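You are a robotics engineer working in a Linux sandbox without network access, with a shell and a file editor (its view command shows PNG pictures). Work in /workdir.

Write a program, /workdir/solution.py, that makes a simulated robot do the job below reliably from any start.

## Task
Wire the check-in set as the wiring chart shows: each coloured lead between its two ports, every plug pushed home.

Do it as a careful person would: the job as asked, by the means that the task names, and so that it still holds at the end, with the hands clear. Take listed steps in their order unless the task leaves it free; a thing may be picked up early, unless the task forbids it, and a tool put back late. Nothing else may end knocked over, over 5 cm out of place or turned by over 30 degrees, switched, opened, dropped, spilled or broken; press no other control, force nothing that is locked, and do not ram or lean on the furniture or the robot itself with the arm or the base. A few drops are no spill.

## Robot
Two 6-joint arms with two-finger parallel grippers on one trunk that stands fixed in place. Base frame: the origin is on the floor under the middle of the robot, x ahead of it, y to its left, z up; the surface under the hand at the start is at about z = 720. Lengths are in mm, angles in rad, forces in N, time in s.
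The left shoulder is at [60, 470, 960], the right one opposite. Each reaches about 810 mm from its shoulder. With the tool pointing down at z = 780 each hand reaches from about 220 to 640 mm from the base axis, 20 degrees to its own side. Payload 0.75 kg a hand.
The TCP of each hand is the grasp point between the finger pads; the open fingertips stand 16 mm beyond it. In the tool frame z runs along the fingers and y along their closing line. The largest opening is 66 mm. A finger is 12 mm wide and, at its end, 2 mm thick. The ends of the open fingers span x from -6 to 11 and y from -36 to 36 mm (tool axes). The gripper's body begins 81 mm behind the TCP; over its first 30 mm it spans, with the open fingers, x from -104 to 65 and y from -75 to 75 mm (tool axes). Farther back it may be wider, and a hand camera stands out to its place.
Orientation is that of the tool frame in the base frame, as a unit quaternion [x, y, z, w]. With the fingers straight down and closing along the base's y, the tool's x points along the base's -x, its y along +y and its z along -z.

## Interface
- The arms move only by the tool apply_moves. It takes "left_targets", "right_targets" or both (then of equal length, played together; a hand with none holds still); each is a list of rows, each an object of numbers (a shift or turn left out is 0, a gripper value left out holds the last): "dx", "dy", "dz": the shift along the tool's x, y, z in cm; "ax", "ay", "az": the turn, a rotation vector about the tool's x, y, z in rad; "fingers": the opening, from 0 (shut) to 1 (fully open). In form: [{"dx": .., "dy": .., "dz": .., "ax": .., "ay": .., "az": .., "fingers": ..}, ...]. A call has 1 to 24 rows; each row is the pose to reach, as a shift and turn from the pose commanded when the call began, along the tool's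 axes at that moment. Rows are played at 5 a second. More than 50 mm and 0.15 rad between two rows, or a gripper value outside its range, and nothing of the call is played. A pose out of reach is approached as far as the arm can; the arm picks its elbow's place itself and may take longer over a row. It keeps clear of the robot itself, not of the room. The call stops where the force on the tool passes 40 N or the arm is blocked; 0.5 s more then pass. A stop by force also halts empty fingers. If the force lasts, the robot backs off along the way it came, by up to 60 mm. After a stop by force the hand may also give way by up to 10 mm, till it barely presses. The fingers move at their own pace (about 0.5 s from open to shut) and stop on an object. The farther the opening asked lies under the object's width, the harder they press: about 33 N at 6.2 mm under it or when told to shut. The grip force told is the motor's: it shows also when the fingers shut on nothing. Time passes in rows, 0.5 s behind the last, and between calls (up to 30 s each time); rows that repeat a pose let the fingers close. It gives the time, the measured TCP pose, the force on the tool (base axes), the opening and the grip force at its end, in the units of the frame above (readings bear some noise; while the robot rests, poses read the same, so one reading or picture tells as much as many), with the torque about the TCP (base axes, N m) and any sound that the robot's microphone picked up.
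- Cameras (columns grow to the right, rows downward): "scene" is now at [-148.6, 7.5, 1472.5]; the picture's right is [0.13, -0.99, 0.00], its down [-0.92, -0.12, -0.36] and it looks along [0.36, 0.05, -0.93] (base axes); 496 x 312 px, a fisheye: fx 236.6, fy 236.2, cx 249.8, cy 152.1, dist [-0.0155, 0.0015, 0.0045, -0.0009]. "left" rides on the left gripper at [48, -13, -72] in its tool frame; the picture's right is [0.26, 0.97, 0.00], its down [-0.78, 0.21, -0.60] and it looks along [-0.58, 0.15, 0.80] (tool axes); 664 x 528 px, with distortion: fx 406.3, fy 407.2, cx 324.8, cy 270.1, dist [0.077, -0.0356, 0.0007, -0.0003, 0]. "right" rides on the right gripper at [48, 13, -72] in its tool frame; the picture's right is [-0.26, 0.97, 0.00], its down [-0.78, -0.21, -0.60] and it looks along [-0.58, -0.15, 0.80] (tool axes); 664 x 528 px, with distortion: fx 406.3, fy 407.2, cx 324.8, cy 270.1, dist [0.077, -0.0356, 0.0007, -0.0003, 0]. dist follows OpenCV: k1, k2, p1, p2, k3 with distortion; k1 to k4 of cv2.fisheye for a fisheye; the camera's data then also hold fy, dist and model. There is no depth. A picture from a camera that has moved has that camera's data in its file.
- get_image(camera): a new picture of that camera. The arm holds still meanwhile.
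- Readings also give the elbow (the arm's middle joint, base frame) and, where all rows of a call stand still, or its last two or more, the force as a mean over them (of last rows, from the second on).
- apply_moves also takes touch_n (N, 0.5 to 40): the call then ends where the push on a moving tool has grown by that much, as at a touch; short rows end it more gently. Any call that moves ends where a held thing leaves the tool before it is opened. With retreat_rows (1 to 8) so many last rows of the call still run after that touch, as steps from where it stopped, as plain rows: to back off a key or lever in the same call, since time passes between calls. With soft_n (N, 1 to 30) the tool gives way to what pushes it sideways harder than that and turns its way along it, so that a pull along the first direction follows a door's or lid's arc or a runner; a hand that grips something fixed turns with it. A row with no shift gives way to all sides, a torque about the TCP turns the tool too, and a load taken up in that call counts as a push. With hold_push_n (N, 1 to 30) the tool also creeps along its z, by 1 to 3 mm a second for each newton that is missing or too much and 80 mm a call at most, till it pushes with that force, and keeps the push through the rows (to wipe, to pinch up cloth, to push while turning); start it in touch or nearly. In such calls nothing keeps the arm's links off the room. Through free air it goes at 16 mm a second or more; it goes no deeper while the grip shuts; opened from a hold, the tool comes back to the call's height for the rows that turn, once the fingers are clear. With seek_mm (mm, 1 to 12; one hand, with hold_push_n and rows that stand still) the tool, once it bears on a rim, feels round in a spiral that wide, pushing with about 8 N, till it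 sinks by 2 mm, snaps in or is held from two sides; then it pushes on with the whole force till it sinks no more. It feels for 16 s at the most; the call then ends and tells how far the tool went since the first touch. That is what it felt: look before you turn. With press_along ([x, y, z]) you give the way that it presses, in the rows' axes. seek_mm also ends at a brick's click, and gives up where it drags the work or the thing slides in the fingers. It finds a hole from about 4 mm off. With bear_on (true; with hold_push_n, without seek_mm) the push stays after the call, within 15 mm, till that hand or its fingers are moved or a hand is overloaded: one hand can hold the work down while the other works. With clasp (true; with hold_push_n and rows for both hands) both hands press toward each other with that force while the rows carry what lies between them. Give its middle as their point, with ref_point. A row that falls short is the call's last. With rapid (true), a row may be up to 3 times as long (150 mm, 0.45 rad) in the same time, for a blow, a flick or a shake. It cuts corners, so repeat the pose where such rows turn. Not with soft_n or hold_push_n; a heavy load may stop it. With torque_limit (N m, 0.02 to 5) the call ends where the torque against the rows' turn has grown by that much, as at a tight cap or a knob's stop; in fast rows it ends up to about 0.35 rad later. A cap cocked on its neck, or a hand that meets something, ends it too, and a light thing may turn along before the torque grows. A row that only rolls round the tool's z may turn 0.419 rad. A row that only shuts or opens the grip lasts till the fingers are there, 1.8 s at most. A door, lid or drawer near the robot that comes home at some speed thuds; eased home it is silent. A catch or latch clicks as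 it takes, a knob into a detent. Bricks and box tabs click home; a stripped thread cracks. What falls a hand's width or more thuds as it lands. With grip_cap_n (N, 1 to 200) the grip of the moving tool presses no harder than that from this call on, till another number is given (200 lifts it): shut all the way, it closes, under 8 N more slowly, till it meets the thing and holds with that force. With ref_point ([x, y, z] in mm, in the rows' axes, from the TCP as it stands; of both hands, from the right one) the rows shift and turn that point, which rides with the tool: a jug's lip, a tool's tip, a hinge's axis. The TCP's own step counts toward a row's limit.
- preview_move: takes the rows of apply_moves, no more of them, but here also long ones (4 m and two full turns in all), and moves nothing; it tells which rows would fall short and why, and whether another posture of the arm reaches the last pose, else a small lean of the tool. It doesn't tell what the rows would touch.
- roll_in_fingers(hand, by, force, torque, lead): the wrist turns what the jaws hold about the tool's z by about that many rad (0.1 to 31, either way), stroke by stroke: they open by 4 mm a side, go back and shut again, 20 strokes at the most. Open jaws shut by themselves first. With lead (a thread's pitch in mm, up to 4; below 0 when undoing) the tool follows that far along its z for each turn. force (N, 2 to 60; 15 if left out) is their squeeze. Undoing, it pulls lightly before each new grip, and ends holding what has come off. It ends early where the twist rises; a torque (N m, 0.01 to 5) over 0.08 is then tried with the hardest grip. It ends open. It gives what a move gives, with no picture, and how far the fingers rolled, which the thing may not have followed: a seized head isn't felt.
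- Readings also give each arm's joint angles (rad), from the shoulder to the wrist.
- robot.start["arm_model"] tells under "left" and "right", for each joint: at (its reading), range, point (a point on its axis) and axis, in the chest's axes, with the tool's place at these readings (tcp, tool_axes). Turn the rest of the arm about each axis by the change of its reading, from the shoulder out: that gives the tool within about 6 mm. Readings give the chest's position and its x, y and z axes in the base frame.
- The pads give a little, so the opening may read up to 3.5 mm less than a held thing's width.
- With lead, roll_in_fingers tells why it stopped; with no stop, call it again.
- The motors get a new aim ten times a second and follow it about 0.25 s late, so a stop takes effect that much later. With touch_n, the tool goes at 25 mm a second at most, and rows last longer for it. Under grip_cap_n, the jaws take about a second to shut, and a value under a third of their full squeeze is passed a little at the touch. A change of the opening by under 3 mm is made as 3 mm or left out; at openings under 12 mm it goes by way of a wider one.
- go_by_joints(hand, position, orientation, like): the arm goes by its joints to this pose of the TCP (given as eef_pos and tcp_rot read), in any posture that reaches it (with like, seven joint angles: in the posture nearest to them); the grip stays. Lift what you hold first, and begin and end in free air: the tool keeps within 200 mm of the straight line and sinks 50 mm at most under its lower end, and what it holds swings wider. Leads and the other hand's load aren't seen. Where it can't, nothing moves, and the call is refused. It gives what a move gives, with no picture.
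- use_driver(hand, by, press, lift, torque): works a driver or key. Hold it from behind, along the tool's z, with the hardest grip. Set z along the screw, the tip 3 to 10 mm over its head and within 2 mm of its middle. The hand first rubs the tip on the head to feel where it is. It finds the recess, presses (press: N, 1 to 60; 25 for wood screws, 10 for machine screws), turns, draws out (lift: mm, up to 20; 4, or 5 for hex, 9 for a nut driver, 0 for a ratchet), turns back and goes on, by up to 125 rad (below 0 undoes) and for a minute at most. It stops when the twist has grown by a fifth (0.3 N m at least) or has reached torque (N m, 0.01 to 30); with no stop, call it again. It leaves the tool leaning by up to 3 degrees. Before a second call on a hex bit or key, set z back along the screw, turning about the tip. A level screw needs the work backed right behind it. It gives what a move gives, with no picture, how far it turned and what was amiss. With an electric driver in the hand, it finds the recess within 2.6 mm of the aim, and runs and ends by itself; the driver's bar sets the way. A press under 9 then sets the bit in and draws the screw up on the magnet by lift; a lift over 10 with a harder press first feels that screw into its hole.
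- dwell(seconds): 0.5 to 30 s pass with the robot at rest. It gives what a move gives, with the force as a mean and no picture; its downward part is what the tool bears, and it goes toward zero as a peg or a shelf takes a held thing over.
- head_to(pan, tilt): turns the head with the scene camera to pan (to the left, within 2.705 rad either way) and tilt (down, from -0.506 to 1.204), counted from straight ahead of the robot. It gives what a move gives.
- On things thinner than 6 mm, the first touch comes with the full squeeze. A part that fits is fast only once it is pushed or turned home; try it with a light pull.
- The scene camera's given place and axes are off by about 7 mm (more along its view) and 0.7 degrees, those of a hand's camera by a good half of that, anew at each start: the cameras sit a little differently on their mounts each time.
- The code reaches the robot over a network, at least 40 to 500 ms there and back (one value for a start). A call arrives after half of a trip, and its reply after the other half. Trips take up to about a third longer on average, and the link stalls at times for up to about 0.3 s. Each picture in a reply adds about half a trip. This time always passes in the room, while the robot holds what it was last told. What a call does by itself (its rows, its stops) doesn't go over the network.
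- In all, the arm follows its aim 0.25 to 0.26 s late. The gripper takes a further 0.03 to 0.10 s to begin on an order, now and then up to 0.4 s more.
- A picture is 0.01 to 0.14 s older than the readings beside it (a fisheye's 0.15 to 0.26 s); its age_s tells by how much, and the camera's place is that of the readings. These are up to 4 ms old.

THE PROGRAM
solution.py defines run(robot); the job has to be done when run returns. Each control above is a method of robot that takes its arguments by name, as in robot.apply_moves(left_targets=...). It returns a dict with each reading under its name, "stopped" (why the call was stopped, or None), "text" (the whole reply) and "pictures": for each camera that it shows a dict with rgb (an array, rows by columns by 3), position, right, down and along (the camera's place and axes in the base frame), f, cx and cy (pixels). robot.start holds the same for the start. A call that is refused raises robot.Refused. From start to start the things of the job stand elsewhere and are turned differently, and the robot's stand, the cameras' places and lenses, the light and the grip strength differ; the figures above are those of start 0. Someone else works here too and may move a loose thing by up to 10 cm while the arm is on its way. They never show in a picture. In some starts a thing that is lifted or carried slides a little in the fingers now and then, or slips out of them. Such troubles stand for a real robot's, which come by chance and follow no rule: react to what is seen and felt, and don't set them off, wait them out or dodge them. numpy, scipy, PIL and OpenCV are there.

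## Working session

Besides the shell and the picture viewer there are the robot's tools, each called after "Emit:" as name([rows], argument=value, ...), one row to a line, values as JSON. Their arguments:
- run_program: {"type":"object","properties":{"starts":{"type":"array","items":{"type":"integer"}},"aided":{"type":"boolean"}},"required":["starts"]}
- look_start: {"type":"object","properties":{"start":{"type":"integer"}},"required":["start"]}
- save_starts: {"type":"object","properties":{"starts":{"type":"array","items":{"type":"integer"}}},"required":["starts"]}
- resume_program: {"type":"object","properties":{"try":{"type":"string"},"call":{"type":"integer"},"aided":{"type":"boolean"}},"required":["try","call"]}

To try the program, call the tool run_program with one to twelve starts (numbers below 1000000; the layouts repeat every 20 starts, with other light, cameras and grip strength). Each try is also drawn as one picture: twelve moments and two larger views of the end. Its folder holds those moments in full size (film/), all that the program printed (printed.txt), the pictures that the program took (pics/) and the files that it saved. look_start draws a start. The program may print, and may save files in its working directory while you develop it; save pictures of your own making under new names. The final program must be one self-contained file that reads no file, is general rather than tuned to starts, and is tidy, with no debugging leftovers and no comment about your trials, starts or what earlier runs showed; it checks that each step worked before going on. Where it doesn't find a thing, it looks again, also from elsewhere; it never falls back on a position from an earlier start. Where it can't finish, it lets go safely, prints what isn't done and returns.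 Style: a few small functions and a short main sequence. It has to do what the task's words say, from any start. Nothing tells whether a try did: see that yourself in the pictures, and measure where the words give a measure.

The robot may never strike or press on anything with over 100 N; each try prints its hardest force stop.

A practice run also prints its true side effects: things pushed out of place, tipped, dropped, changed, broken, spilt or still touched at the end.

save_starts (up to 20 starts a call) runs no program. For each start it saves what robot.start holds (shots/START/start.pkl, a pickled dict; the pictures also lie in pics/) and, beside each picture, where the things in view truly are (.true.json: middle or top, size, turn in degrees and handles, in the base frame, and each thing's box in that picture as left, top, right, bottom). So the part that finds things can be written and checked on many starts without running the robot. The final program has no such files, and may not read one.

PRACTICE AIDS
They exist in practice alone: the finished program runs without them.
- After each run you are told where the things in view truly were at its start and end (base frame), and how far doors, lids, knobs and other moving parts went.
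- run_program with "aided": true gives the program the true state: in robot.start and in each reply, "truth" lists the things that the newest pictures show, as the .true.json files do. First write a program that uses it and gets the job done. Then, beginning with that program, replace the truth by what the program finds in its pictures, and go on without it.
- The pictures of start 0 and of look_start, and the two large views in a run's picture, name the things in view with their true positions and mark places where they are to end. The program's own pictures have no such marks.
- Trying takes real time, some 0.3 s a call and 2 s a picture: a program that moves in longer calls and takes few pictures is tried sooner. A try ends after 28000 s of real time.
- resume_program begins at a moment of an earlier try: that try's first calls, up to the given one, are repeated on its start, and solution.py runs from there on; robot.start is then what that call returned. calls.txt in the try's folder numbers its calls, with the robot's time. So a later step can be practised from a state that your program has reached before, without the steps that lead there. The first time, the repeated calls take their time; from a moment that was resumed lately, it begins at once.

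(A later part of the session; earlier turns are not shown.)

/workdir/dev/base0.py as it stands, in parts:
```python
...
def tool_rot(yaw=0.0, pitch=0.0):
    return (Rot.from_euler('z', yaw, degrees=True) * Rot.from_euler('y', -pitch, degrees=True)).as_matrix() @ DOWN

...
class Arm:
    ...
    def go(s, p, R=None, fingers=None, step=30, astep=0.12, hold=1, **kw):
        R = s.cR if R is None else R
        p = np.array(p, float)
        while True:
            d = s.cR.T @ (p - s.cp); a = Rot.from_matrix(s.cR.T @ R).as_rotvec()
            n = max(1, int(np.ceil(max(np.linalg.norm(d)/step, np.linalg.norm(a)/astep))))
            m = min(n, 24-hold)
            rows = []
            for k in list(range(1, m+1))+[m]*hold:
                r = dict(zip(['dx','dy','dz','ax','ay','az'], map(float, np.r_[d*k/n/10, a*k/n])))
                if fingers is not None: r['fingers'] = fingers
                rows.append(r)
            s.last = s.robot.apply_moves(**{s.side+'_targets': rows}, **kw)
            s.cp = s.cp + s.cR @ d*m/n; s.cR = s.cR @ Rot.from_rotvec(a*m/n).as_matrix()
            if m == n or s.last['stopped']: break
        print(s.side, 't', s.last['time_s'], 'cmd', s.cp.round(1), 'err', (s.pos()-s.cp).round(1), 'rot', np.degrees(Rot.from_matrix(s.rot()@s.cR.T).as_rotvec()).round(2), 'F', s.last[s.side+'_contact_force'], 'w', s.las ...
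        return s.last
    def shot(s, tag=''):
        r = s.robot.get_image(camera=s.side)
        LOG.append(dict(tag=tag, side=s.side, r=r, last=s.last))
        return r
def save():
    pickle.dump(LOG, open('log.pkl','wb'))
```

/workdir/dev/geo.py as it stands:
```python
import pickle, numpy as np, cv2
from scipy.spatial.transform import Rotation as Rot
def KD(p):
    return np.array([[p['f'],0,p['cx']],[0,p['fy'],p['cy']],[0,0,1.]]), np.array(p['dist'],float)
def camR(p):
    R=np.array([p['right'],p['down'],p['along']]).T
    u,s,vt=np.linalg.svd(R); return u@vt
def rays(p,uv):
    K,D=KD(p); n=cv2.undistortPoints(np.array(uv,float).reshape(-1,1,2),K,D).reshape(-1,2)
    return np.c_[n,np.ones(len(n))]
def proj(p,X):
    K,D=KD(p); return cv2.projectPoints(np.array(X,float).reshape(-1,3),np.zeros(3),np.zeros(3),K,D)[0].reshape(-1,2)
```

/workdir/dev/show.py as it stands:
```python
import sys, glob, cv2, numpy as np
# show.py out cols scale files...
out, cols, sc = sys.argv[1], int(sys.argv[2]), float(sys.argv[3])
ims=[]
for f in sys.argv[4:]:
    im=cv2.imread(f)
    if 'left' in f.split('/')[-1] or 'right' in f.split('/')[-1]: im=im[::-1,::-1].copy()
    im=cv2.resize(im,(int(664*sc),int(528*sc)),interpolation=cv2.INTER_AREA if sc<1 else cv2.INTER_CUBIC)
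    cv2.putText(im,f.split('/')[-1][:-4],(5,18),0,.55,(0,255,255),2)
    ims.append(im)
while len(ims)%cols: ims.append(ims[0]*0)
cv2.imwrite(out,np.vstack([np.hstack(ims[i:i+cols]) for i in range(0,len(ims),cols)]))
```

View /workdir/tmp/a.png

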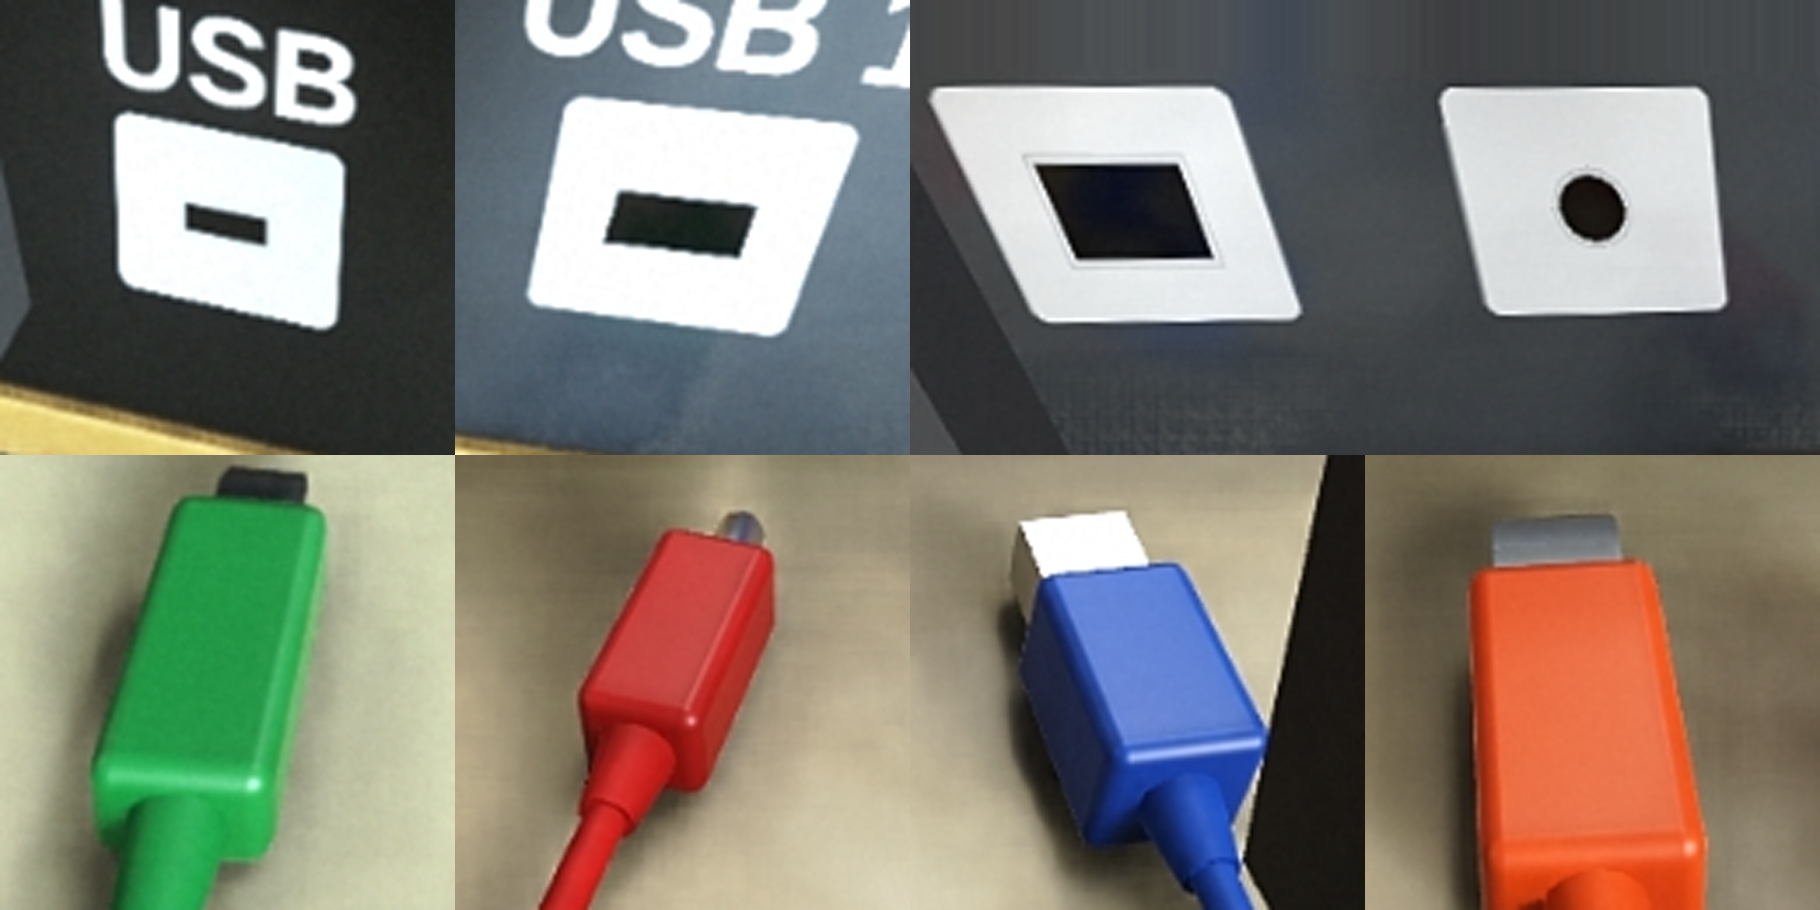

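```bash
cd /workdir; sed -i "s/^        print(s.side, 't'/        if VERB: print(s.side, 't'/; s/^LOG=\[\]/LOG=[]; VERB=False/" dev/base0.py; cat dev/base0.py > solution.py; cat >> solution.py <<'E'
def run(robot):
    L, R = Arm(robot,'left'), Arm(robot,'right')
    R.go([350,-380,1000], tool_rot(0,0))
    for A,ys,home in ((L,[280,200,120,40,-40],[350,300,1000]),(R,[-360,-280,-200,-120,-40,40],[350,-380,1000])):
        for y in ys:
            A.go([330,y,860], tool_rot(0,20), hold=2); A.shot('far')
        for y in ys[::-1]:
            A.go([410,y-20,790], tool_rot(0,30), hold=2); A.shot('near')
        for y,yaw in ((ys[0],-25),(ys[2],25),(ys[3],-25)):
            A.go([400,y,830], tool_rot(yaw,10), hold=2); A.shot('yaw')
        for f in (1,.6,.4,.25,.2,0):
            A.go([360,ys[2],830], tool_rot(0,0), fingers=f, hold=5); A.shot('fing')
        A.go(home, tool_rot(0,0), fingers=1)
    save()
E
```

```text
(no output)
```

Emit:
run_program(starts=[0,1,6,7,14], aided=true)

```text
start 0: the program ran to its end; ended at 89 s after 83 calls; force stops 0; side effects: none; picture: runs/004_start0/film.png
truly, at the start (base frame, mm): green lead middle [372.0, 82.0, 723.0]; green plug middle [468.0, 168.0, 725.0], turned -78.0 degrees; green plug middle [494.0, 39.0, 725.0], turned -79.0 degrees; orange lead middle [368.0, 39.0, 724.0]; orange plug middle [481.0, 92.0, 725.0], turned -94.0 degrees; orange plug middle [474.0, -39.0, 725.0], turned -97.0 degrees; blue lead middle [345.0, -146.0, 723.0]; blue plug middle [454.0, -73.0, 727.0], turned -85.0 degrees; blue plug middle [462.0, -205.0, 727.0], turned -88.0 degrees; red lead middle [339.0, -161.0, 724.0]; red plug middle [479.0, -156.0, 726.0], turned -113.0 degrees; red plug middle [398.0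, -264.0, 726.0], turned -111.0 degrees; short rail middle [375.0, 397.0, 728.0], turned 0.0 degrees
truly, at the end (base frame, mm): green lead middle [372.0, 82.0, 723.0]; orange lead middle [368.0, 39.0, 724.0]; blue lead middle [345.0, -146.0, 723.0]; blue plug middle [462.0, -205.0, 727.0], turned -88.0 degrees; red lead middle [339.0, -161.0, 724.0]; red plug middle [479.0, -156.0, 726.0], turned -113.0 degrees; red plug middle [398.0, -264.0, 726.0], turned -111.0 degrees; short rail middle [375.0, 397.0, 728.0], turned 0.0 degrees; short rail middle [375.0, 443.0, 728.0], turned 0.0 degrees; long rail middle [430.0, 489.0, 728.0], turned 0.0 degrees; long rail middle [430.0, 535.0, 728.0], turned 0.0 degrees; side wall middle [475.0, 588.0, 754.0], turned 0.0 degrees; wall stand middle [475.0, 610.0, 728.0], turned -90.0 degrees; side wall middle [475.0, 632.0, 754.0], turned 0.0 degrees

start 1: the program ran to its end; ended at 86 s after 83 calls; force stops 0; side effects: none; picture: runs/004_start1/film.png
truly, at the start (base frame, mm): green lead middle [255.0, 12.0, 721.0]; green plug middle [336.0, 113.0, 725.0], turned -65.0 degrees; green plug middle [378.0, -5.0, 727.0], turned -67.0 degrees; orange lead middle [342.0, 10.0, 724.0]; orange plug middle [455.0, 70.0, 725.0], turned -92.0 degrees; orange plug middle [449.0, -62.0, 725.0], turned -94.0 degrees; blue lead middle [346.0, -88.0, 723.0]; blue plug middle [461.0, -24.0, 727.0], turned -91.0 degrees; blue plug middle [458.0, -156.0, 727.0], turned -91.0 degrees; red lead middle [275.0, -288.0, 722.0]; red plug middle [392.0, -233.0, 726.0], turned -96.0 degrees; red plug middle [379.0, -364.0, 726.0], turned -96.0 degrees; short rail middle [375.0, 347.0, 728.0], turned 0.0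 degrees; short rail middle [375.0, 393.0, 728.0], turned 0.0 degrees
truly, at the end (base frame, mm): green lead middle [255.0, 12.0, 721.0]; green plug middle [336.0, 113.0, 725.0], turned -65.0 degrees; green plug middle [378.0, -5.0, 727.0], turned -67.0 degrees; orange lead middle [342.0, 10.0, 724.0]; blue lead middle [346.0, -88.0, 723.0]; blue plug middle [461.0, -24.0, 727.0], turned -91.0 degrees; blue plug middle [458.0, -156.0, 727.0], turned -91.0 degrees; red lead middle [275.0, -288.0, 722.0]; red plug middle [392.0, -233.0, 726.0], turned -96.0 degrees; red plug middle [379.0, -364.0, 726.0], turned -96.0 degrees; short rail middle [375.0, 347.0, 728.0], turned 0.0 degrees; short rail middle [375.0, 393.0, 728.0], turned 0.0 degrees; long rail middle [430.0, 439.0, 728.0], turned 0.0 degrees; long rail middle [430.0, 485.0, 728.0], turned 0.0 degrees; side wall middle [475.0, 538.0, 754.0], turned 0.0 degrees; side wall middle [475.0, 582.0, 754.0], turned 0.0 degrees

start 6: the program ran to its end; ended at 120 s after 83 calls; force stops 0; side effects: none; picture: runs/004_start6/film.png
truly, at the start (base frame, mm): green lead middle [395.0, 232.0, 723.0]; green plug middle [504.0, 299.0, 725.0], turned -89.0 degrees; green plug middle [506.0, 167.0, 725.0], turned -89.0 degrees; orange lead middle [351.0, 35.0, 723.0]; orange plug middle [479.0, 29.0, 725.0], turned -124.0 degrees; orange plug middle [406.0, -82.0, 725.0], turned -124.0 degrees; blue lead middle [351.0, -153.0, 723.0]; blue plug middle [480.0, -98.0, 727.0], turned -106.0 degrees; blue plug middle [443.0, -224.0, 727.0], turned -106.0 degrees; red lead middle [389.0, -378.0, 723.0]; red plug middle [498.0, -308.0, 726.0], turned -88.0 degrees; red plug middle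 [503.0, -440.0, 726.0], turned -88.0 degrees; short rail middle [375.0, 347.0, 728.0], turned 0.0 degrees
truly, at the end (base frame, mm): green lead middle [395.0, 232.0, 723.0]; green plug middle [506.0, 167.0, 725.0], turned -89.0 degrees; orange lead middle [351.0, 35.0, 723.0]; blue lead middle [351.0, -153.0, 723.0]; blue plug middle [443.0, -224.0, 727.0], turned -106.0 degrees; red lead middle [389.0, -378.0, 723.0]; red plug middle [498.0, -308.0, 726.0], turned -88.0 degrees; red plug middle [503.0, -440.0, 726.0], turned -88.0 degrees; short rail middle [375.0, 347.0, 728.0], turned 0.0 degrees; short rail middle [375.0, 393.0, 728.0], turned 0.0 degrees; long rail middle [430.0, 439.0, 728.0], turned 0.0 degrees; long rail middle [430.0, 485.0, 728.0], turned 0.0 degrees; side wall middle [475.0, 538.0, 754.0], turned 0.0 degrees; side wall middle [475.0, 582.0, 754.0], turned 0.0 degrees; wall stand middle [475.0, 560.0, 728.0], turned -90.0 degrees

start 7: the program ran to its end; ended at 86 s after 83 calls; force stops 0; side effects: none; picture: runs/004_start7/film.png
truly, at the start (base frame, mm): green lead middle [287.0, 283.0, 723.0]; green plug middle [409.0, 323.0, 725.0], turned -103.0 degrees; green plug middle [380.0, 194.0, 725.0], turned -103.0 degrees; orange lead middle [305.0, -48.0, 723.0]; orange plug middle [413.0, 23.0, 725.0], turned -88.0 degrees; orange plug middle [418.0, -109.0, 725.0], turned -88.0 degrees; blue lead middle [336.0, -144.0, 725.0]; blue plug middle [447.0, -75.0, 727.0], turned -88.0 degrees; blue plug middle [451.0, -206.0, 727.0], turned -88.0 degrees; red lead middle [339.0, -241.0, 723.0]; red plug middle [441.0, -163.0, 726.0], turned -83.0 degrees; red plug middle [457.0, -294.0, 726.0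], turned -83.0 degrees; wiring chart middle [748.0, -56.0, 853.0], turned -91.0 degrees
truly, at the end (base frame, mm): green lead middle [287.0, 283.0, 723.0]; green plug middle [409.0, 323.0, 725.0], turned -103.0 degrees; green plug middle [380.0, 194.0, 725.0], turned -103.0 degrees; orange lead middle [305.0, -48.0, 723.0]; orange plug middle [413.0, 23.0, 725.0], turned -88.0 degrees; blue lead middle [336.0, -144.0, 725.0]; blue plug middle [451.0, -206.0, 727.0], turned -88.0 degrees; red lead middle [339.0, -241.0, 723.0]; red plug middle [441.0, -163.0, 726.0], turned -83.0 degrees; red plug middle [457.0, -294.0, 726.0], turned -83.0 degrees; short rail middle [325.0, 397.0, 728.0], turned 0.0 degrees; short rail middle [325.0, 443.0, 728.0], turned 0.0 degrees; long rail middle [380.0, 489.0, 728.0], turned 0.0 degrees; long rail middle [380.0, 535.0, 728.0], turned 0.0 degrees; side wall middle [425.0, 588.0, 754.0], turned 0.0 degrees; wall stand middle [425.0, 610.0, 728.0], turned -90.0 degrees

start 14: the program ran to its end; ended at 120 s after 83 calls; force stops 0; side effects: none; picture: runs/004_start14/film.png
truly, at the start (base frame, mm): green lead middle [300.0, 64.0, 723.0]; green plug middle [365.0, 173.0, 725.0], turned -64.0 degrees; green plug middle [429.0, 57.0, 725.0], turned -60.0 degrees; orange lead middle [292.0, -83.0, 724.0]; orange plug middle [391.0, -6.0, 725.0], turned -81.0 degrees; orange plug middle [412.0, -127.0, 725.0], turned -85.0 degrees; blue lead middle [280.0, -109.0, 723.0]; blue plug middle [406.0, -68.0, 727.0], turned -99.0 degrees; blue plug middle [375.0, -196.0, 727.0], turned -102.0 degrees; red lead middle [271.0, -316.0, 723.0]; red plug middle [394.0, -277.0, 726.0], turned -103.0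 degrees; red plug middle [365.0, -405.0, 726.0], turned -103.0 degrees
truly, at the end (base frame, mm): green lead middle [300.0, 64.0, 723.0]; green plug middle [365.0, 173.0, 725.0], turned -64.0 degrees; green plug middle [429.0, 57.0, 725.0], turned -60.0 degrees; orange lead middle [292.0, -83.0, 724.0]; orange plug middle [391.0, -6.0, 725.0], turned -81.0 degrees; orange plug middle [412.0, -127.0, 725.0], turned -85.0 degrees; blue lead middle [280.0, -109.0, 723.0]; blue plug middle [406.0, -68.0, 727.0], turned -99.0 degrees; blue plug middle [375.0, -196.0, 727.0], turned -102.0 degrees; red lead middle [271.0, -316.0, 723.0]; red plug middle [394.0, -277.0, 726.0], turned -103.0 degrees; red plug middle [365.0, -405.0, 726.0], turned -103.0 degrees; short rail middle [325.0, 397.0, 728.0], turned 0.0 degrees; short rail middle [325.0, 443.0, 728.0], turned 0.0 degrees; long rail middle [380.0, 489.0, 728.0], turned 0.0 degrees; long rail middle [380.0, 535.0, 728.0], turned 0.0 degrees
```

```bash
cd /workdir; df -h /workdir | tail -1; du -sh runs; python3 dev/show.py tmp/a.png 6 0.5 $(ls runs/004_start6/pics/*left.png | tail -n +2 | head -13) $(ls runs/004_start6/pics/*right.png | tail -n +2| head -17)
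```

```text
/dev/vda        252G  1.9G   80G   3% /
354M	runs
```

View /workdir/tmp/a.png

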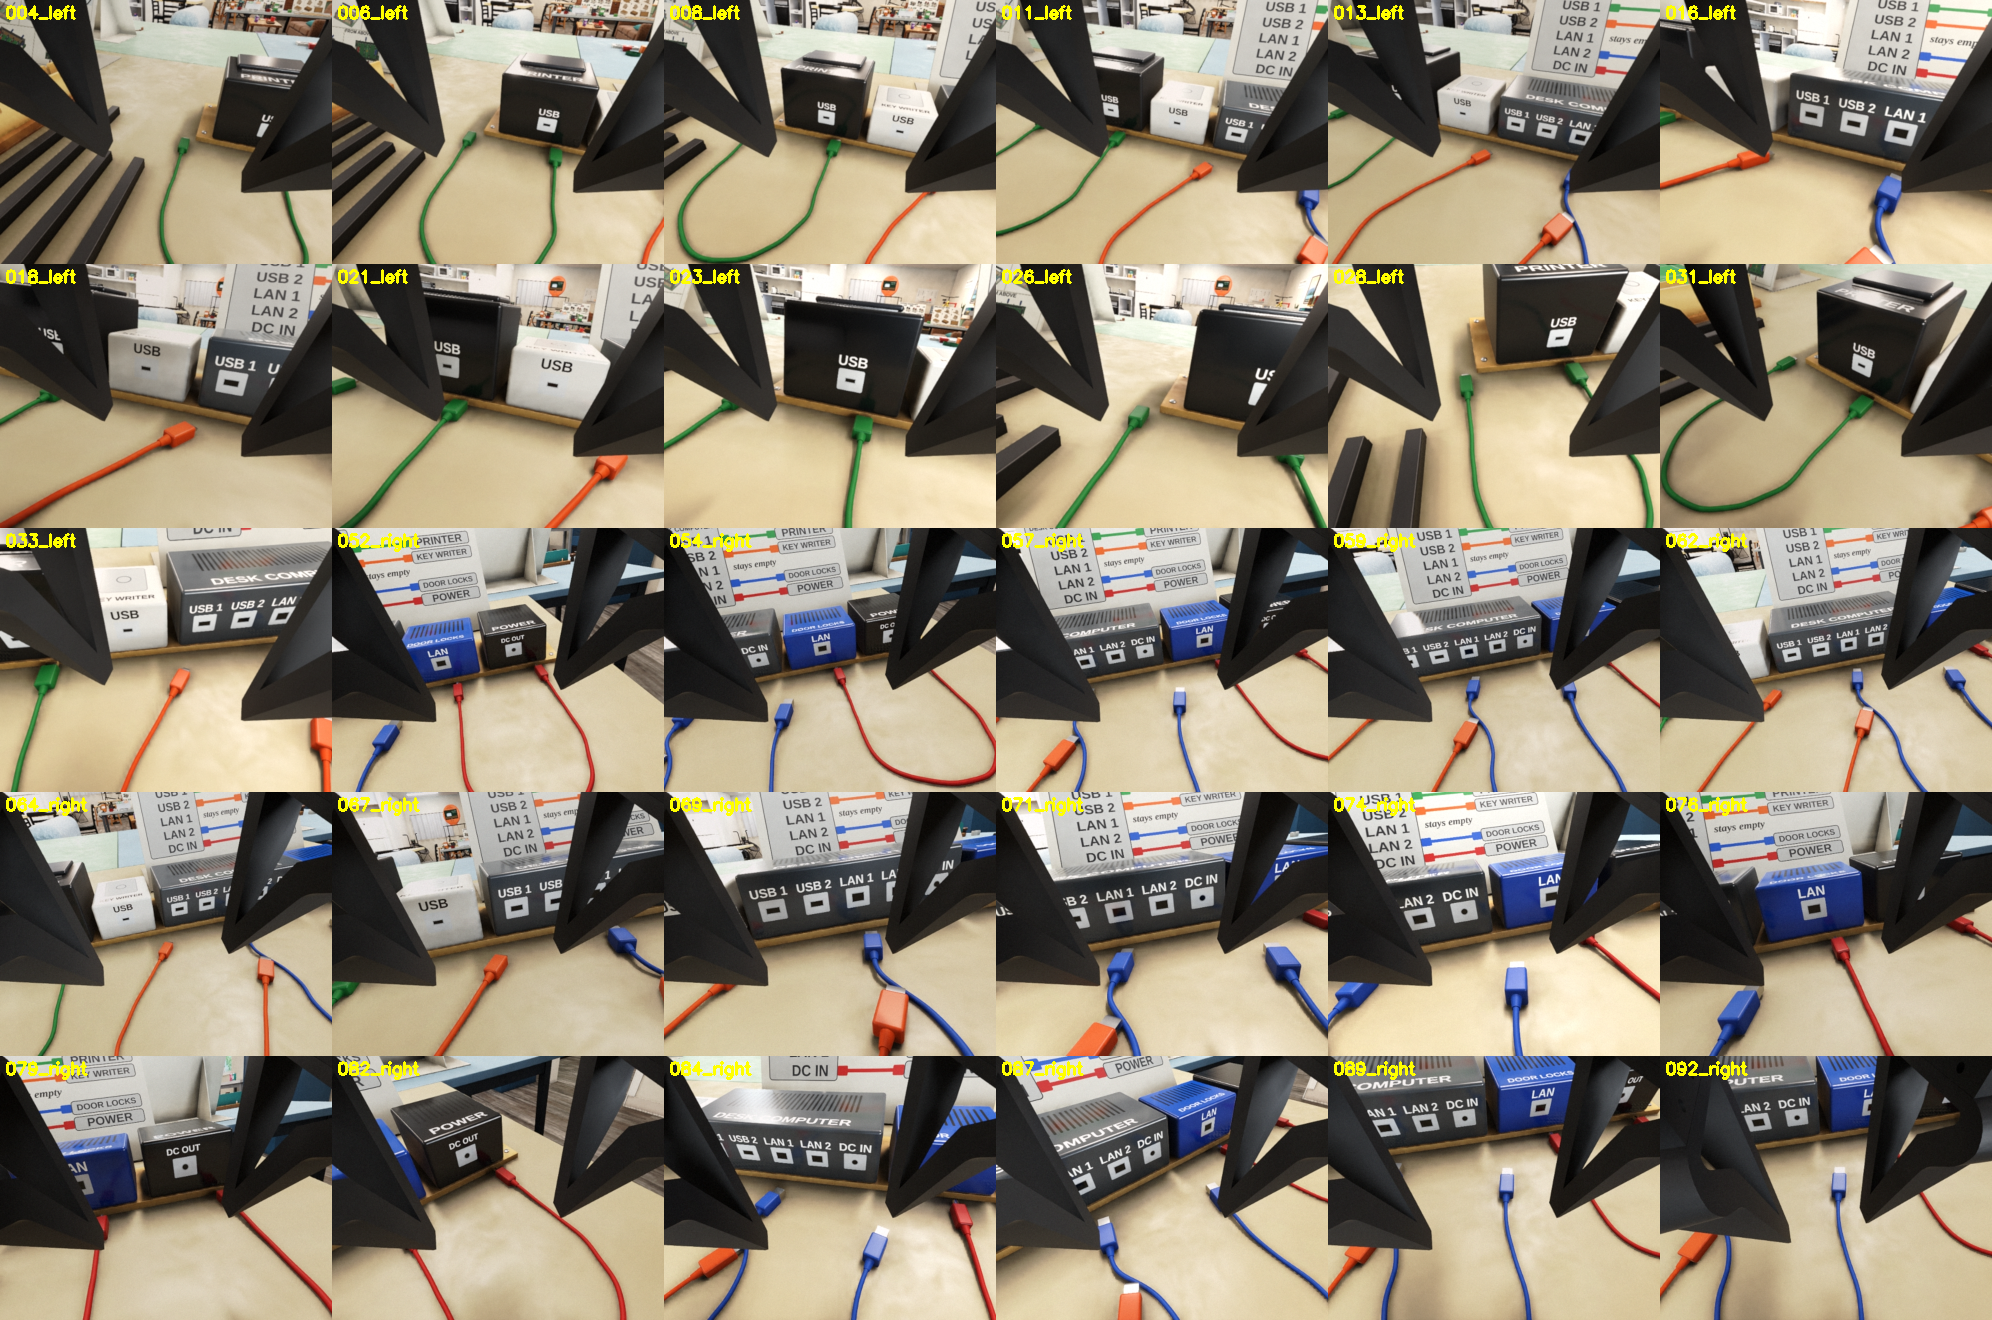

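```bash
cd /workdir; cat > dev/det0.py <<'E'
import sys; sys.path.insert(0,'dev')
from geo import *
from scipy.ndimage import map_coordinates
def bezels(rgb):
    g=cv2.GaussianBlur(rgb.min(2),(0,0),0.7)
    out=[]
    for t in range(60,240,20):
        cs,h=cv2.findContours((g>t).astype(np.uint8),cv2.RETR_CCOMP,cv2.CHAIN_APPROX_NONE)
        if h is None: continue
        h=h[0]
        for i,c in enumerate(cs):
            if h[i,3]<0: continue
            a=cv2.contourArea(c)
            if a<8: continue
            o=cs[h[i,3]]; A=cv2.contourArea(o)
            if A<200 or not 0.02<a/A<0.3: continue
            q=cv2.approxPolyDP(cv2.convexHull(o),0.04*cv2.arcLength(o,True),True)
            if len(q)!=4 or A<0.93*cv2.contourArea(cv2.convexHull(o)) or cv2.contourArea(q)<0.85*A: continue
            ci=c[:,0].mean(0); q=q[:,0].astype(float)
            if np.linalg.norm(ci-q.mean(0))>0.1*np.sqrt(A): continue
            if all(np.linalg.norm(ci-d[0])>5 for d in out): out.append((ci,q,a/A))
    return out
def load(run):
    L=pickle.load(open(f'runs/{run}/log.pkl','rb'))
    for l in L: l['p']=l['r']['pictures'][l['side']]
    return L
if __name__=='__main__':
  for run in ['004_start0','004_start1','004_start6','004_start7','004_start14']:
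    L=load(run); print(run)
    for i,l in enumerate(L):
        if l['tag'] not in('far','near'): continue
        p=l['p']; s=''
        for c,q,r in bezels(p['rgb']):
            d=camR(p)@rays(p,[c])[0]; X=p['position']+d*(758-p['position'][2])/d[2]
            s+=f' ({X[0]:.0f},{X[1]:.0f},{r:.2f})'
        if run=='004_start0' or i%3==0: print(i,l['side'],l['tag'],s)
E
python3 dev/det0.py
```

```text
004_start0
0 left far  (544,225,0.04)
1 left far  (539,228,0.04)
2 left far  (535,229,0.03)
3 left far  (542,-19,0.12) (540,30,0.13) (2048,-407,0.02) (2030,-423,0.09)
4 left far  (545,-111,0.17) (538,34,0.12) (540,-13,0.12) (542,-61,0.19)
5 left near  (538,39,0.13) (541,-9,0.12) (545,-57,0.19) (548,-109,0.20) (-2117,633,0.24)
6 left near  (543,34,0.12) (547,-17,0.13) (-204,138,0.08)
7 left near 
8 left near  (531,229,0.04)
9 left near  (529,226,0.04)
19 right far  (517,-377,0.04) (887,-258,0.08)
20 right far  (498,-374,0.04) (519,-267,0.18) (2133,-332,0.06) (1007,-297,0.02)
21 right far  (502,-262,0.18) (518,-170,0.05) (527,-125,0.21) (795,-299,0.10) (1449,113,0.02) (1809,-505,0.12)
22 right far  (503,-165,0.05) (510,-122,0.18) (517,-78,0.21) (1610,-597,0.11) (895,-351,0.02)
23 right far  (489,-154,0.06) (495,-113,0.20) (502,-72,0.20) (509,-29,0.13) (515,15,0.13) (1484,-670,0.10) (1227,-35,0.04)
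24 right far  (490,-59,0.18) (496,-19,0.12) (501,23,0.13) (1155,-62,0.02) (1157,-85,0.04)
25 right near  (501,-18,0.13) (509,22,0.13)
26 right near  (520,-31,0.12) (500,-112,0.19) (510,-73,0.20) (1834,-847,0.08)
27 right near  (524,-123,0.20) (513,-166,0.06) (-20401,1743,0.08)
28 right near  (514,-265,0.19) (538,-170,0.06) (1086,-361,0.08) (3328,-832,0.02) (-289,-79,0.12)
29 right near  (510,-377,0.06) (539,-269,0.22) (1283,-289,0.09) (-240,-269,0.12) (9973,-442,0.03)
30 right near  (537,-384,0.05) (1644,-114,0.09) (-188,-442,0.12)
004_start1
0 left far  (522,203,0.04)
3 left far  (527,5,0.11) (527,-39,0.11)
6 left near  (528,1,0.11) (528,-42,0.12)
9 left near  (540,198,0.05)
21 right far  (560,-278,0.16) (553,-170,0.04) (550,-120,0.17)
24 right far  (563,-94,0.16) (557,8,0.10) (560,-43,0.11)
27 right near  (570,-188,0.05) (565,-131,0.20) (560,-75,0.20)
30 right near  (548,-393,0.05)
004_start6
0 left far 
3 left far  (506,160,0.03) (511,-24,0.11) (1370,-189,0.02)
6 left near  (508,-15,0.11)
9 left near 
21 right far  (509,-294,0.17) (512,-205,0.05) (514,-163,0.18) (515,-122,0.29)
24 right far  (510,-56,0.11) (510,-14,0.11) (1314,-215,0.05)
27 right near  (514,-115,0.18) (511,-193,0.05) (513,-154,0.19) (-1460,-331,0.02)
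30 right near  (519,-409,0.05)
004_start7
0 left far  (494,220,0.03)
3 left far  (508,28,0.12) (500,-22,0.13)
6 left near  (517,32,0.13) (504,-22,0.13)
9 left near  (494,219,0.05)
21 right far  (486,-230,0.18) (479,-128,0.06) (3942,131,0.06) (3872,83,0.11)
24 right far  (491,-45,0.21) (488,4,0.13) (486,53,0.13)
27 right near  (479,-131,0.06) (-1635,45,0.03)
30 right near  (468,-341,0.06)
004_start14
0 left far  (481,235,0.07)
3 left far  (482,40,0.14) (480,-8,0.13)
6 left near  (490,45,0.14) (487,-6,0.14)
9 left near  (489,237,0.06)
21 right far  (485,-231,0.20) (912,-58,0.09) (5188,659,0.11) (1181,-17,0.03) (906,-73,0.21)
24 right far  (484,-93,0.19) (486,-46,0.18) (487,3,0.11) (488,52,0.11) (910,-207,0.09)
27 right near  (479,-131,0.06)
30 right near  (465,-342,0.07)
```

```bash
cd /workdir; cat > dev/ba0.py <<'E'
import sys; sys.path.insert(0,'dev')
from det0 import *
from scipy.optimize import least_squares
from scipy.sparse import lil_matrix
def refine_quad(g,q,inward):
    # q: 4 corners; sub-pixel line fits; inward=+1: brighter inside
    for it in range(3):
        c=q.mean(0); lines=[]
        for k in range(4):
            a,b=q[k],q[(k+1)%4]; t=(b-a)/np.linalg.norm(b-a); n=np.array([-t[1],t[0]]); n*=np.sign(n@(c-a))
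            P=a+np.linspace(.2,.8,12)[:,None]*(b-a); s=np.arange(-3,3.01,.25)
            S=P[:,None]+s[None,:,None]*n
            v=map_coordinates(g,[S[...,1],S[...,0]],order=1); d=np.maximum(np.diff(v,axis=1)*inward,0)**2+1e-9
            o=(d*(s[1:]+s[:-1])/2).sum(1)/d.sum(1); Q=P+o[:,None]*n
            m=Q.mean(0); nn=np.linalg.svd(Q-m)[2][1]; lines.append(np.r_[nn,-nn@m])
        q=np.array([np.cross(lines[k-1],lines[k]) for k in range(4)]); q=q[:,:2]/q[:,2:]
    return q
Y0=np.array([287,178,92,46,0,-46,-92,-195,-305.]); KIND=[0,0,1,1,2,2,3,2,3]
B0={'004_start0':(530,-63),'004_start1':(545,-85),'004_start6':(512,-112),'004_start7':(490,-55),'004_start14':(483,-48)}
obs=[];cams=[]
for ri,(run,(bx,by)) in enumerate(B0.items()):
    for i,l in enumerate(load(run)):
        if l['tag']=='fing': continue
        p=l['p']; g=p['rgb'].astype(float).mean(2); R=camR(p); o=[]
        for c,q,r in bezels(p['rgb']):
            d=R@rays(p,[c])[0]; X=p['position']+d*(bx-p['position'][0])/d[0]
            if abs(X[2]-758)>22: continue
            kinds=[0,3] if r<.08 else [1] if r<.145 else [2]
            cand=[j for j in range(9) if KIND[j] in kinds and j!=1]
            j=min(cand,key=lambda j:abs(Y0[j]+by-X[1]))
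            if abs(Y0[j]+by-X[1])>28: continue
            q=refine_quad(g,q,1)
            if q.min()<3 or q[:,0].max()>660 or q[:,1].max()>524: continue
            D=rays(p,q)@R.T; W=p['position']+D*((bx-p['position'][0])/D[:,:1]); W-=W.mean(0)
            sg=np.sign(W[:,1:])
            if len({tuple(s) for s in sg})<4: continue
            o.append((j,sg,rays(p,q)[:,:2]))
        if o: cams.append((ri,i,l['side'],R,np.array(p['position']),o))
print(len(cams))
n=len(cams)
def unpack(x): return x[:9],x[9:17].reshape(4,2),x[17:26],x[26:35],x[35:55].reshape(5,4),x[55:65],x[65:].reshape(n,6)
def res(x,verbose=False):
    Y,S,Z,Xo,B,bl,C=unpack(x); r=[[Y[4]*10,Z[4]*10,Xo[4]*10,(Y[1]-178),Z[1],Xo[1]],Z/20,Xo/20,bl/1]
    for k,(ri,i,side,R,t,o) in enumerate(cams):
        Rb=Rot.from_euler('z',B[ri,3]).as_matrix(); Rc=Rot.from_rotvec(C[k,3:]).as_matrix()@R; tc=t+C[k,:3]
        e=[]
        for j,sg,uv in o:
            X=np.c_[np.full(4,Xo[j]),Y[j]+sg[:,0]*S[KIND[j],0]/2,Z[j]+sg[:,1]*S[KIND[j],1]/2]@Rb.T+B[ri,:3]
            c=(X-tc)@Rc; pr=c[:,:2]/c[:,2:]*406; dd=pr-pr.mean(0); dd/=np.linalg.norm(dd,axis=1)[:,None]
            e.append((pr+dd*1.4*bl[ri*2+(side=='left')]-uv*406).ravel()/.25)
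        e=np.concatenate(e)
        if verbose and (len(o)>1): print(ri,i,side,[j for j,_,_ in o],C[k,:3].round(1),np.degrees(C[k,3:]).round(1),(e.std()*.25).round(2))
        r+= [e,C[k,:3]/8,C[k,3:]/.05]
    return np.concatenate(r)
x0=np.r_[Y0,[22,20,26,22,26,25,22,22],np.zeros(18),np.array([[b[0],b[1],758,0] for b in B0.values()]).ravel(),np.zeros(10),np.zeros(6*n)]
m=len(res(x0)); sp=lil_matrix((m,len(x0)),dtype=int); sp[:,:65]=1; k0=6+9+9+10
for k,c in enumerate(cams):
    a=8*len(c[5])+6; sp[k0:k0+a,65+6*k:71+6*k]=1; k0+=a
from scipy.optimize._numdiff import approx_derivative, group_columns
gr=group_columns(sp); x=x0.copy()
for it in range(25):
    r=res(x); J=approx_derivative(res,x,method='2-point',abs_step=1e-5,sparsity=(sp,gr)).toarray()
    w=1/np.sqrt(1+(r/(3 if it>6 else 100))**2)
    x-=np.linalg.solve((J*w[:,None]**2).T@J+1e-6*np.eye(len(x)),J.T@(w*w*r))
res(x,True)
Y,S,Z,Xo,B,bl,C=unpack(x); np.set_printoptions(suppress=True,precision=2,linewidth=150)
print(Y,S,Z,Xo,B*[1,1,1,57.3],bl,sep='\n')
pickle.dump((cams,unpack(x)),open('tmp/ba0.pkl','wb'))
E
time python3 dev/ba0.py
```

```text
133
0 3 left [3, 2] [7.4 1.1 1.2] [ 1.5  1.7 -0.7] 0.13
0 4 left [5, 2, 3, 4] [6.2 1.6 1.9] [ 1.6  2.1 -0.8] 0.1
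0 5 left [2, 3, 4, 5] [ 3.7 -0.5  1.1] [ 1.7  1.8 -0.1] 1.37
0 6 left [2, 3] [ 5.6 -1.1  1.6] [1.6 1.6 0.1] 0.09
0 12 left [5, 4, 3, 2] [ 3.9 -3.7  0.6] [ 1.2  1.7 -0.8] 0.18
0 20 right [8, 7] [-4.   4.1 -0.4] [-2.9 -1.2  5.4] 0.19
0 21 right [7, 6, 5] [-5.8 -0.1 -2.1] [-2.2 -2.2  5.7] 1.17
0 22 right [6, 5, 4] [-2.1  3.4  0.4] [-2.4 -1.9  4.8] 0.22
0 23 right [4, 3, 2] [-1.  -0.7 -0.5] [-1.9 -2.4  4.7] 0.19
0 25 right [3, 2] [-3.9  1.3  0.7] [-2.7 -2.6  3.9] 0.21
0 26 right [3, 5, 4] [-5.4  2.4  0.2] [-2.6 -2.1  5. ] 0.17
0 27 right [5, 6] [-5.8  2.3  1.8] [-2.4 -1.   5.9] 0.12
0 28 right [7, 6] [-7.7  4.8  0.9] [-2.6 -0.7  5.9] 0.12
0 29 right [8, 7] [-9.4  5.7 -0.1] [-2.9 -0.5  6.1] 2.74
0 32 right [4, 5, 6] [-6.9  2.1 -2.6] [-3.  -1.9  4.8] 0.17
1 3 left [2, 3] [-7.9  1.4  5.5] [-1.2 -1.  -1.5] 0.08
1 4 left [3, 4, 2] [-7.1  2.9  5.9] [-1.2 -1.  -1.5] 0.09
1 5 left [2, 3, 4] [-8.1  3.2  8.4] [-0.9 -0.6 -1.6] 0.07
1 6 left [2, 3] [-7.6  3.  11.7] [-1.1  0.6 -2. ] 1.14
1 12 left [4, 3, 2] [-4.8  1.7  6. ] [-1.1 -1.6 -1. ] 0.09
1 19 right [8, 7] [ -1.3 -12.6  -9.4] [ 1.9  0.1 -0.2] 1.26
1 20 right [8, 7] [ 4.1 -0.4 -9. ] [ 0.3  0.2 -2.7] 0.13
1 21 right [7, 6, 5] [ 6.3  0.8 -7.7] [ 0.1  0.4 -3.2] 0.09
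1 22 right [5, 4, 6] [ 6.9 -0.5 -6.6] [-0.   0.5 -3.2] 0.09
1 23 right [5, 4, 3, 2, 6] [ 6.  -1.6 -7.2] [ 0.   0.4 -3.1] 0.1
1 24 right [4, 2, 3] [ 5.5 -2.9 -7.2] [-0.   0.5 -3.1] 0.12
1 25 right [3, 2] [ 6.3 -3.1 -4.9] [ 0.5  0.5 -3. ] 0.1
1 26 right [5, 4, 3] [ 7.7 -1.5 -4.1] [ 0.6  0.5 -3.1] 0.07
1 27 right [6, 5, 4] [ 9.3 -0.9 -1.9] [ 0.5  1.  -3. ] 0.43
1 28 right [7, 6] [ 9.4  0.9 -4.5] [ 0.6  0.1 -3.2] 0.08
1 32 right [4, 5, 6] [ 3.4  2.7 -5.6] [-0.1  1.7 -2.9] 0.11
1 33 right [6, 5] [ 2.7 -0.2 -5.9] [-0.3  0.9 -3. ] 0.08
2 3 left [0, 2] [ 9.5 -0.5 -7.4] [ 2.  -1.9  1.8] 0.09
2 4 left [2, 3, 4] [ 9.1  4.3 -7.5] [ 1.6 -2.1  1.6] 1.27
2 5 left [2, 3, 4] [ 8.1 -0.7 -5.3] [ 1.3 -1.8  2.6] 0.07
2 12 left [4, 3, 2] [ 8.2 -0.6 -8.9] [ 2.7 -0.6  1.2] 1.04
2 19 right [8, 7] [-4.1 -1.7  2.4] [-0.2 -1.7  2.9] 0.13
2 20 right [7, 6] [-6.1  1.9  2.8] [ 0.  -1.5  2.3] 0.09
2 21 right [7, 6, 5, 4] [-7.1 -0.1  2.9] [ 0.3 -1.4  2.6] 1.27
2 22 right [6, 5, 4, 3] [-6.3  0.4  4.5] [ 0.4 -1.1  2.3] 0.1
2 23 right [5, 4, 3, 2] [-7.4 -1.8  4.8] [ 0.5 -1.1  2.3] 0.12
2 24 right [3, 2] [-8.5 -2.1  4. ] [ 0.4 -1.4  1.9] 0.12
2 26 right [2, 4, 3] [-10.8  -0.5   4.9] [ 0.2 -0.8  2.6] 0.08
2 27 right [4, 6, 5] [-9.7  0.9  5.7] [ 0.2 -0.2  2.6] 0.08
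2 28 right [6, 5] [-6.5  1.3  9.3] [0.1 1.2 2.8] 1.04
2 32 right [3, 4, 5, 6] [-2.5 -2.1  4.2] [ 0.1 -1.8  2.3] 0.12
2 33 right [7, 6, 5] [-4.8  1.7  5.5] [ 0.2 -1.   2.3] 0.08
3 3 left [2, 3] [-2.   3.9  0.3] [-2.2  3.2  3.4] 0.08
3 4 left [2, 3, 4] [-1.8  6.5  1.3] [-2.2  3.8  2.4] 0.08
3 5 left [3, 4, 5] [-5.   8.9  0. ] [-2.8  3.3  1.5] 2.33
3 6 left [2, 3] [-2.5  4.4  0.1] [-2.5  2.9  3.8] 0.09
3 12 left [4, 3, 2] [-3.   2.6  0.3] [-2.5  2.8  3.2] 0.19
3 20 right [8, 7] [-0.5  0.1 -0.4] [ 1.1  1.2 -3.6] 0.09
3 21 right [7, 6] [ 1.4 -5.1  0.9] [ 1.6  1.6 -2.8] 0.72
3 22 right [7, 6, 5] [ 3.5 -0.4 -0.2] [ 0.8  1.5 -3.8] 0.14
3 23 right [6, 5, 4, 3] [ 5.1 -3.3  0.1] [ 0.9  1.7 -3.3] 0.1
3 24 right [4, 3, 2] [ 5.5 -5.3 -0.4] [ 1.   1.6 -2.9] 0.15
3 25 right [3, 2] [ 5.1 -6.1  1.6] [ 1.2  1.7 -3.1] 0.08
3 26 right [4, 5] [ 4.3 -4.9  2.1] [ 1.2  1.7 -3.6] 0.14
3 32 right [7, 4, 6] [ 17.6 -63.9 -26.7] [15.9  0.  13.2] 10.2
3 33 right [7, 6] [-0.3 -6.  -1.7] [ 1.   1.2 -3.3] 0.16
4 3 left [2, 3] [-2.2  2.1 -2.9] [-0.7 -0.3  0.8] 0.07
4 4 left [2, 3, 4, 5] [-2.6  3.  -3.1] [-0.8 -0.4  0.8] 0.08
4 5 left [3, 4, 5] [-3.2  2.1 -0.5] [-1.  -0.2  0.7] 0.11
4 6 left [2, 3] [-2.5  1.2  0.3] [-0.9  0.3  0.7] 0.08
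4 12 left [4, 3, 2] [-4.1 -1.4 -3.9] [-0.2 -0.2  1.1] 0.12
4 20 right [8, 7] [-0.5  1.4 -0.4] [-0.6  1.3 -1.5] 0.1
4 22 right [7, 6, 5] [ 2.2  0.3 -0.4] [-1.1  1.4 -1.7] 0.06
4 23 right [6, 5, 4, 3] [ 3.6 -0.6 -0.4] [-1.2  1.7 -1.4] 0.07
4 24 right [5, 4, 3, 2] [ 4.3 -0.8 -1.4] [-1.4  1.6 -1.3] 0.4
4 25 right [4, 3, 2] [ 4.1 -5.   2. ] [-1.   1.7 -1.2] 1.37
4 26 right [5, 4] [ 4.5 -2.9  3. ] [-1.1  1.7 -1.9] 0.05
4 32 right [6, 7] [-2.8  4.7  0.3] [ 0.2  1.8 -1.1] 0.11
4 33 right [7, 6] [ 0.8 -2.7  0.1] [-0.5  2.2 -1.1] 0.11
[ 285.38  178.     90.61   45.26   -0.    -45.27  -90.63 -187.51 -300.07]
[[26.16 22.3 ]
 [25.8  21.87]
 [25.81 21.9 ]
 [25.68 21.93]]
[-0.93  0.   -0.    0.05  0.   -0.06 -0.08 -0.32 -0.19]
[ 1.57  0.   -0.06 -0.11 -0.    0.12  0.19  0.5   0.75]
[[ 524.28  -58.37  760.87   -1.25]
 [ 527.71  -95.17  765.27    0.25]
 [ 531.87 -102.49  754.44    0.09]
 [ 471.99  -51.37  760.97   -1.11]
 [ 469.08  -48.2   763.47   -0.6 ]]
[0.08 0.25 0.24 0.13 0.21 0.25 0.07 0.11 0.12 0.01]
real	0m22.228s
user	0m25.599s
sys	0m0.288s
```

```bash
cd /workdir; cat > dev/rect.py <<'E'
import sys; sys.path.insert(0,'dev')
from det0 import *
cams,(Y,S,Z,Xo,B,bl,C)=pickle.load(open('tmp/ba0.pkl','rb'))
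runs=['004_start0','004_start1','004_start6','004_start7','004_start14']
Ls={}
out=[]
for ri,i,y0 in [(0,8,285),(0,6,150),(1,26,20),(0,28,-140),(1,20,-260),(2,3,210)]:
    k=[k for k,c in enumerate(cams) if c[0]==ri and c[1]==i][0]
    _,_,side,R,t,o=cams[k]
    if ri not in Ls: Ls[ri]=load(runs[ri])
    p=Ls[ri][i]['p']
    Rb=Rot.from_euler('z',B[ri,3]).as_matrix(); Rc=Rot.from_rotvec(C[k,3:]).as_matrix()@R; tc=t+C[k,:3]
    yy,zz=np.meshgrid(y0+110-np.arange(880)/4,100-np.arange(640)/4)
    X=np.c_[0*yy.ravel(),yy.ravel(),zz.ravel()]@Rb.T+B[ri,:3]
    uv=proj(p,(X-tc)@Rc).reshape(640,880,2).astype(np.float32)
    im=cv2.remap(p['rgb'],uv[...,0],uv[...,1],cv2.INTER_CUBIC)
    im=(255*(im/255)**.7).astype(np.uint8)
    for y in range(-400,400,10):
        u=int((y0+110-y)*4); cv2.line(im,(u,0),(u,12),(255,0,0)); cv2.line(im,(u,480),(u,490),(255,0,0))
        if y%20==0: cv2.putText(im,str(y),(u-12,25),0,.45,(255,255,0),1)
    for z in range(-50,100,10):
        v=int((100-z)*4); cv2.line(im,(0,v),(12,v),(255,0,0)); cv2.line(im,(434,v),(446,v),(255,0,0)); cv2.putText(im,str(z),(14,v+4),0,.45,(255,255,0),1)
    out.append(im)
cv2.imwrite('tmp/a.png',np.vstack([np.hstack(out[i:i+2]) for i in (0,2,4)])[...,::-1])
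E
python3 dev/rect.py
```

```text
(no output)
```

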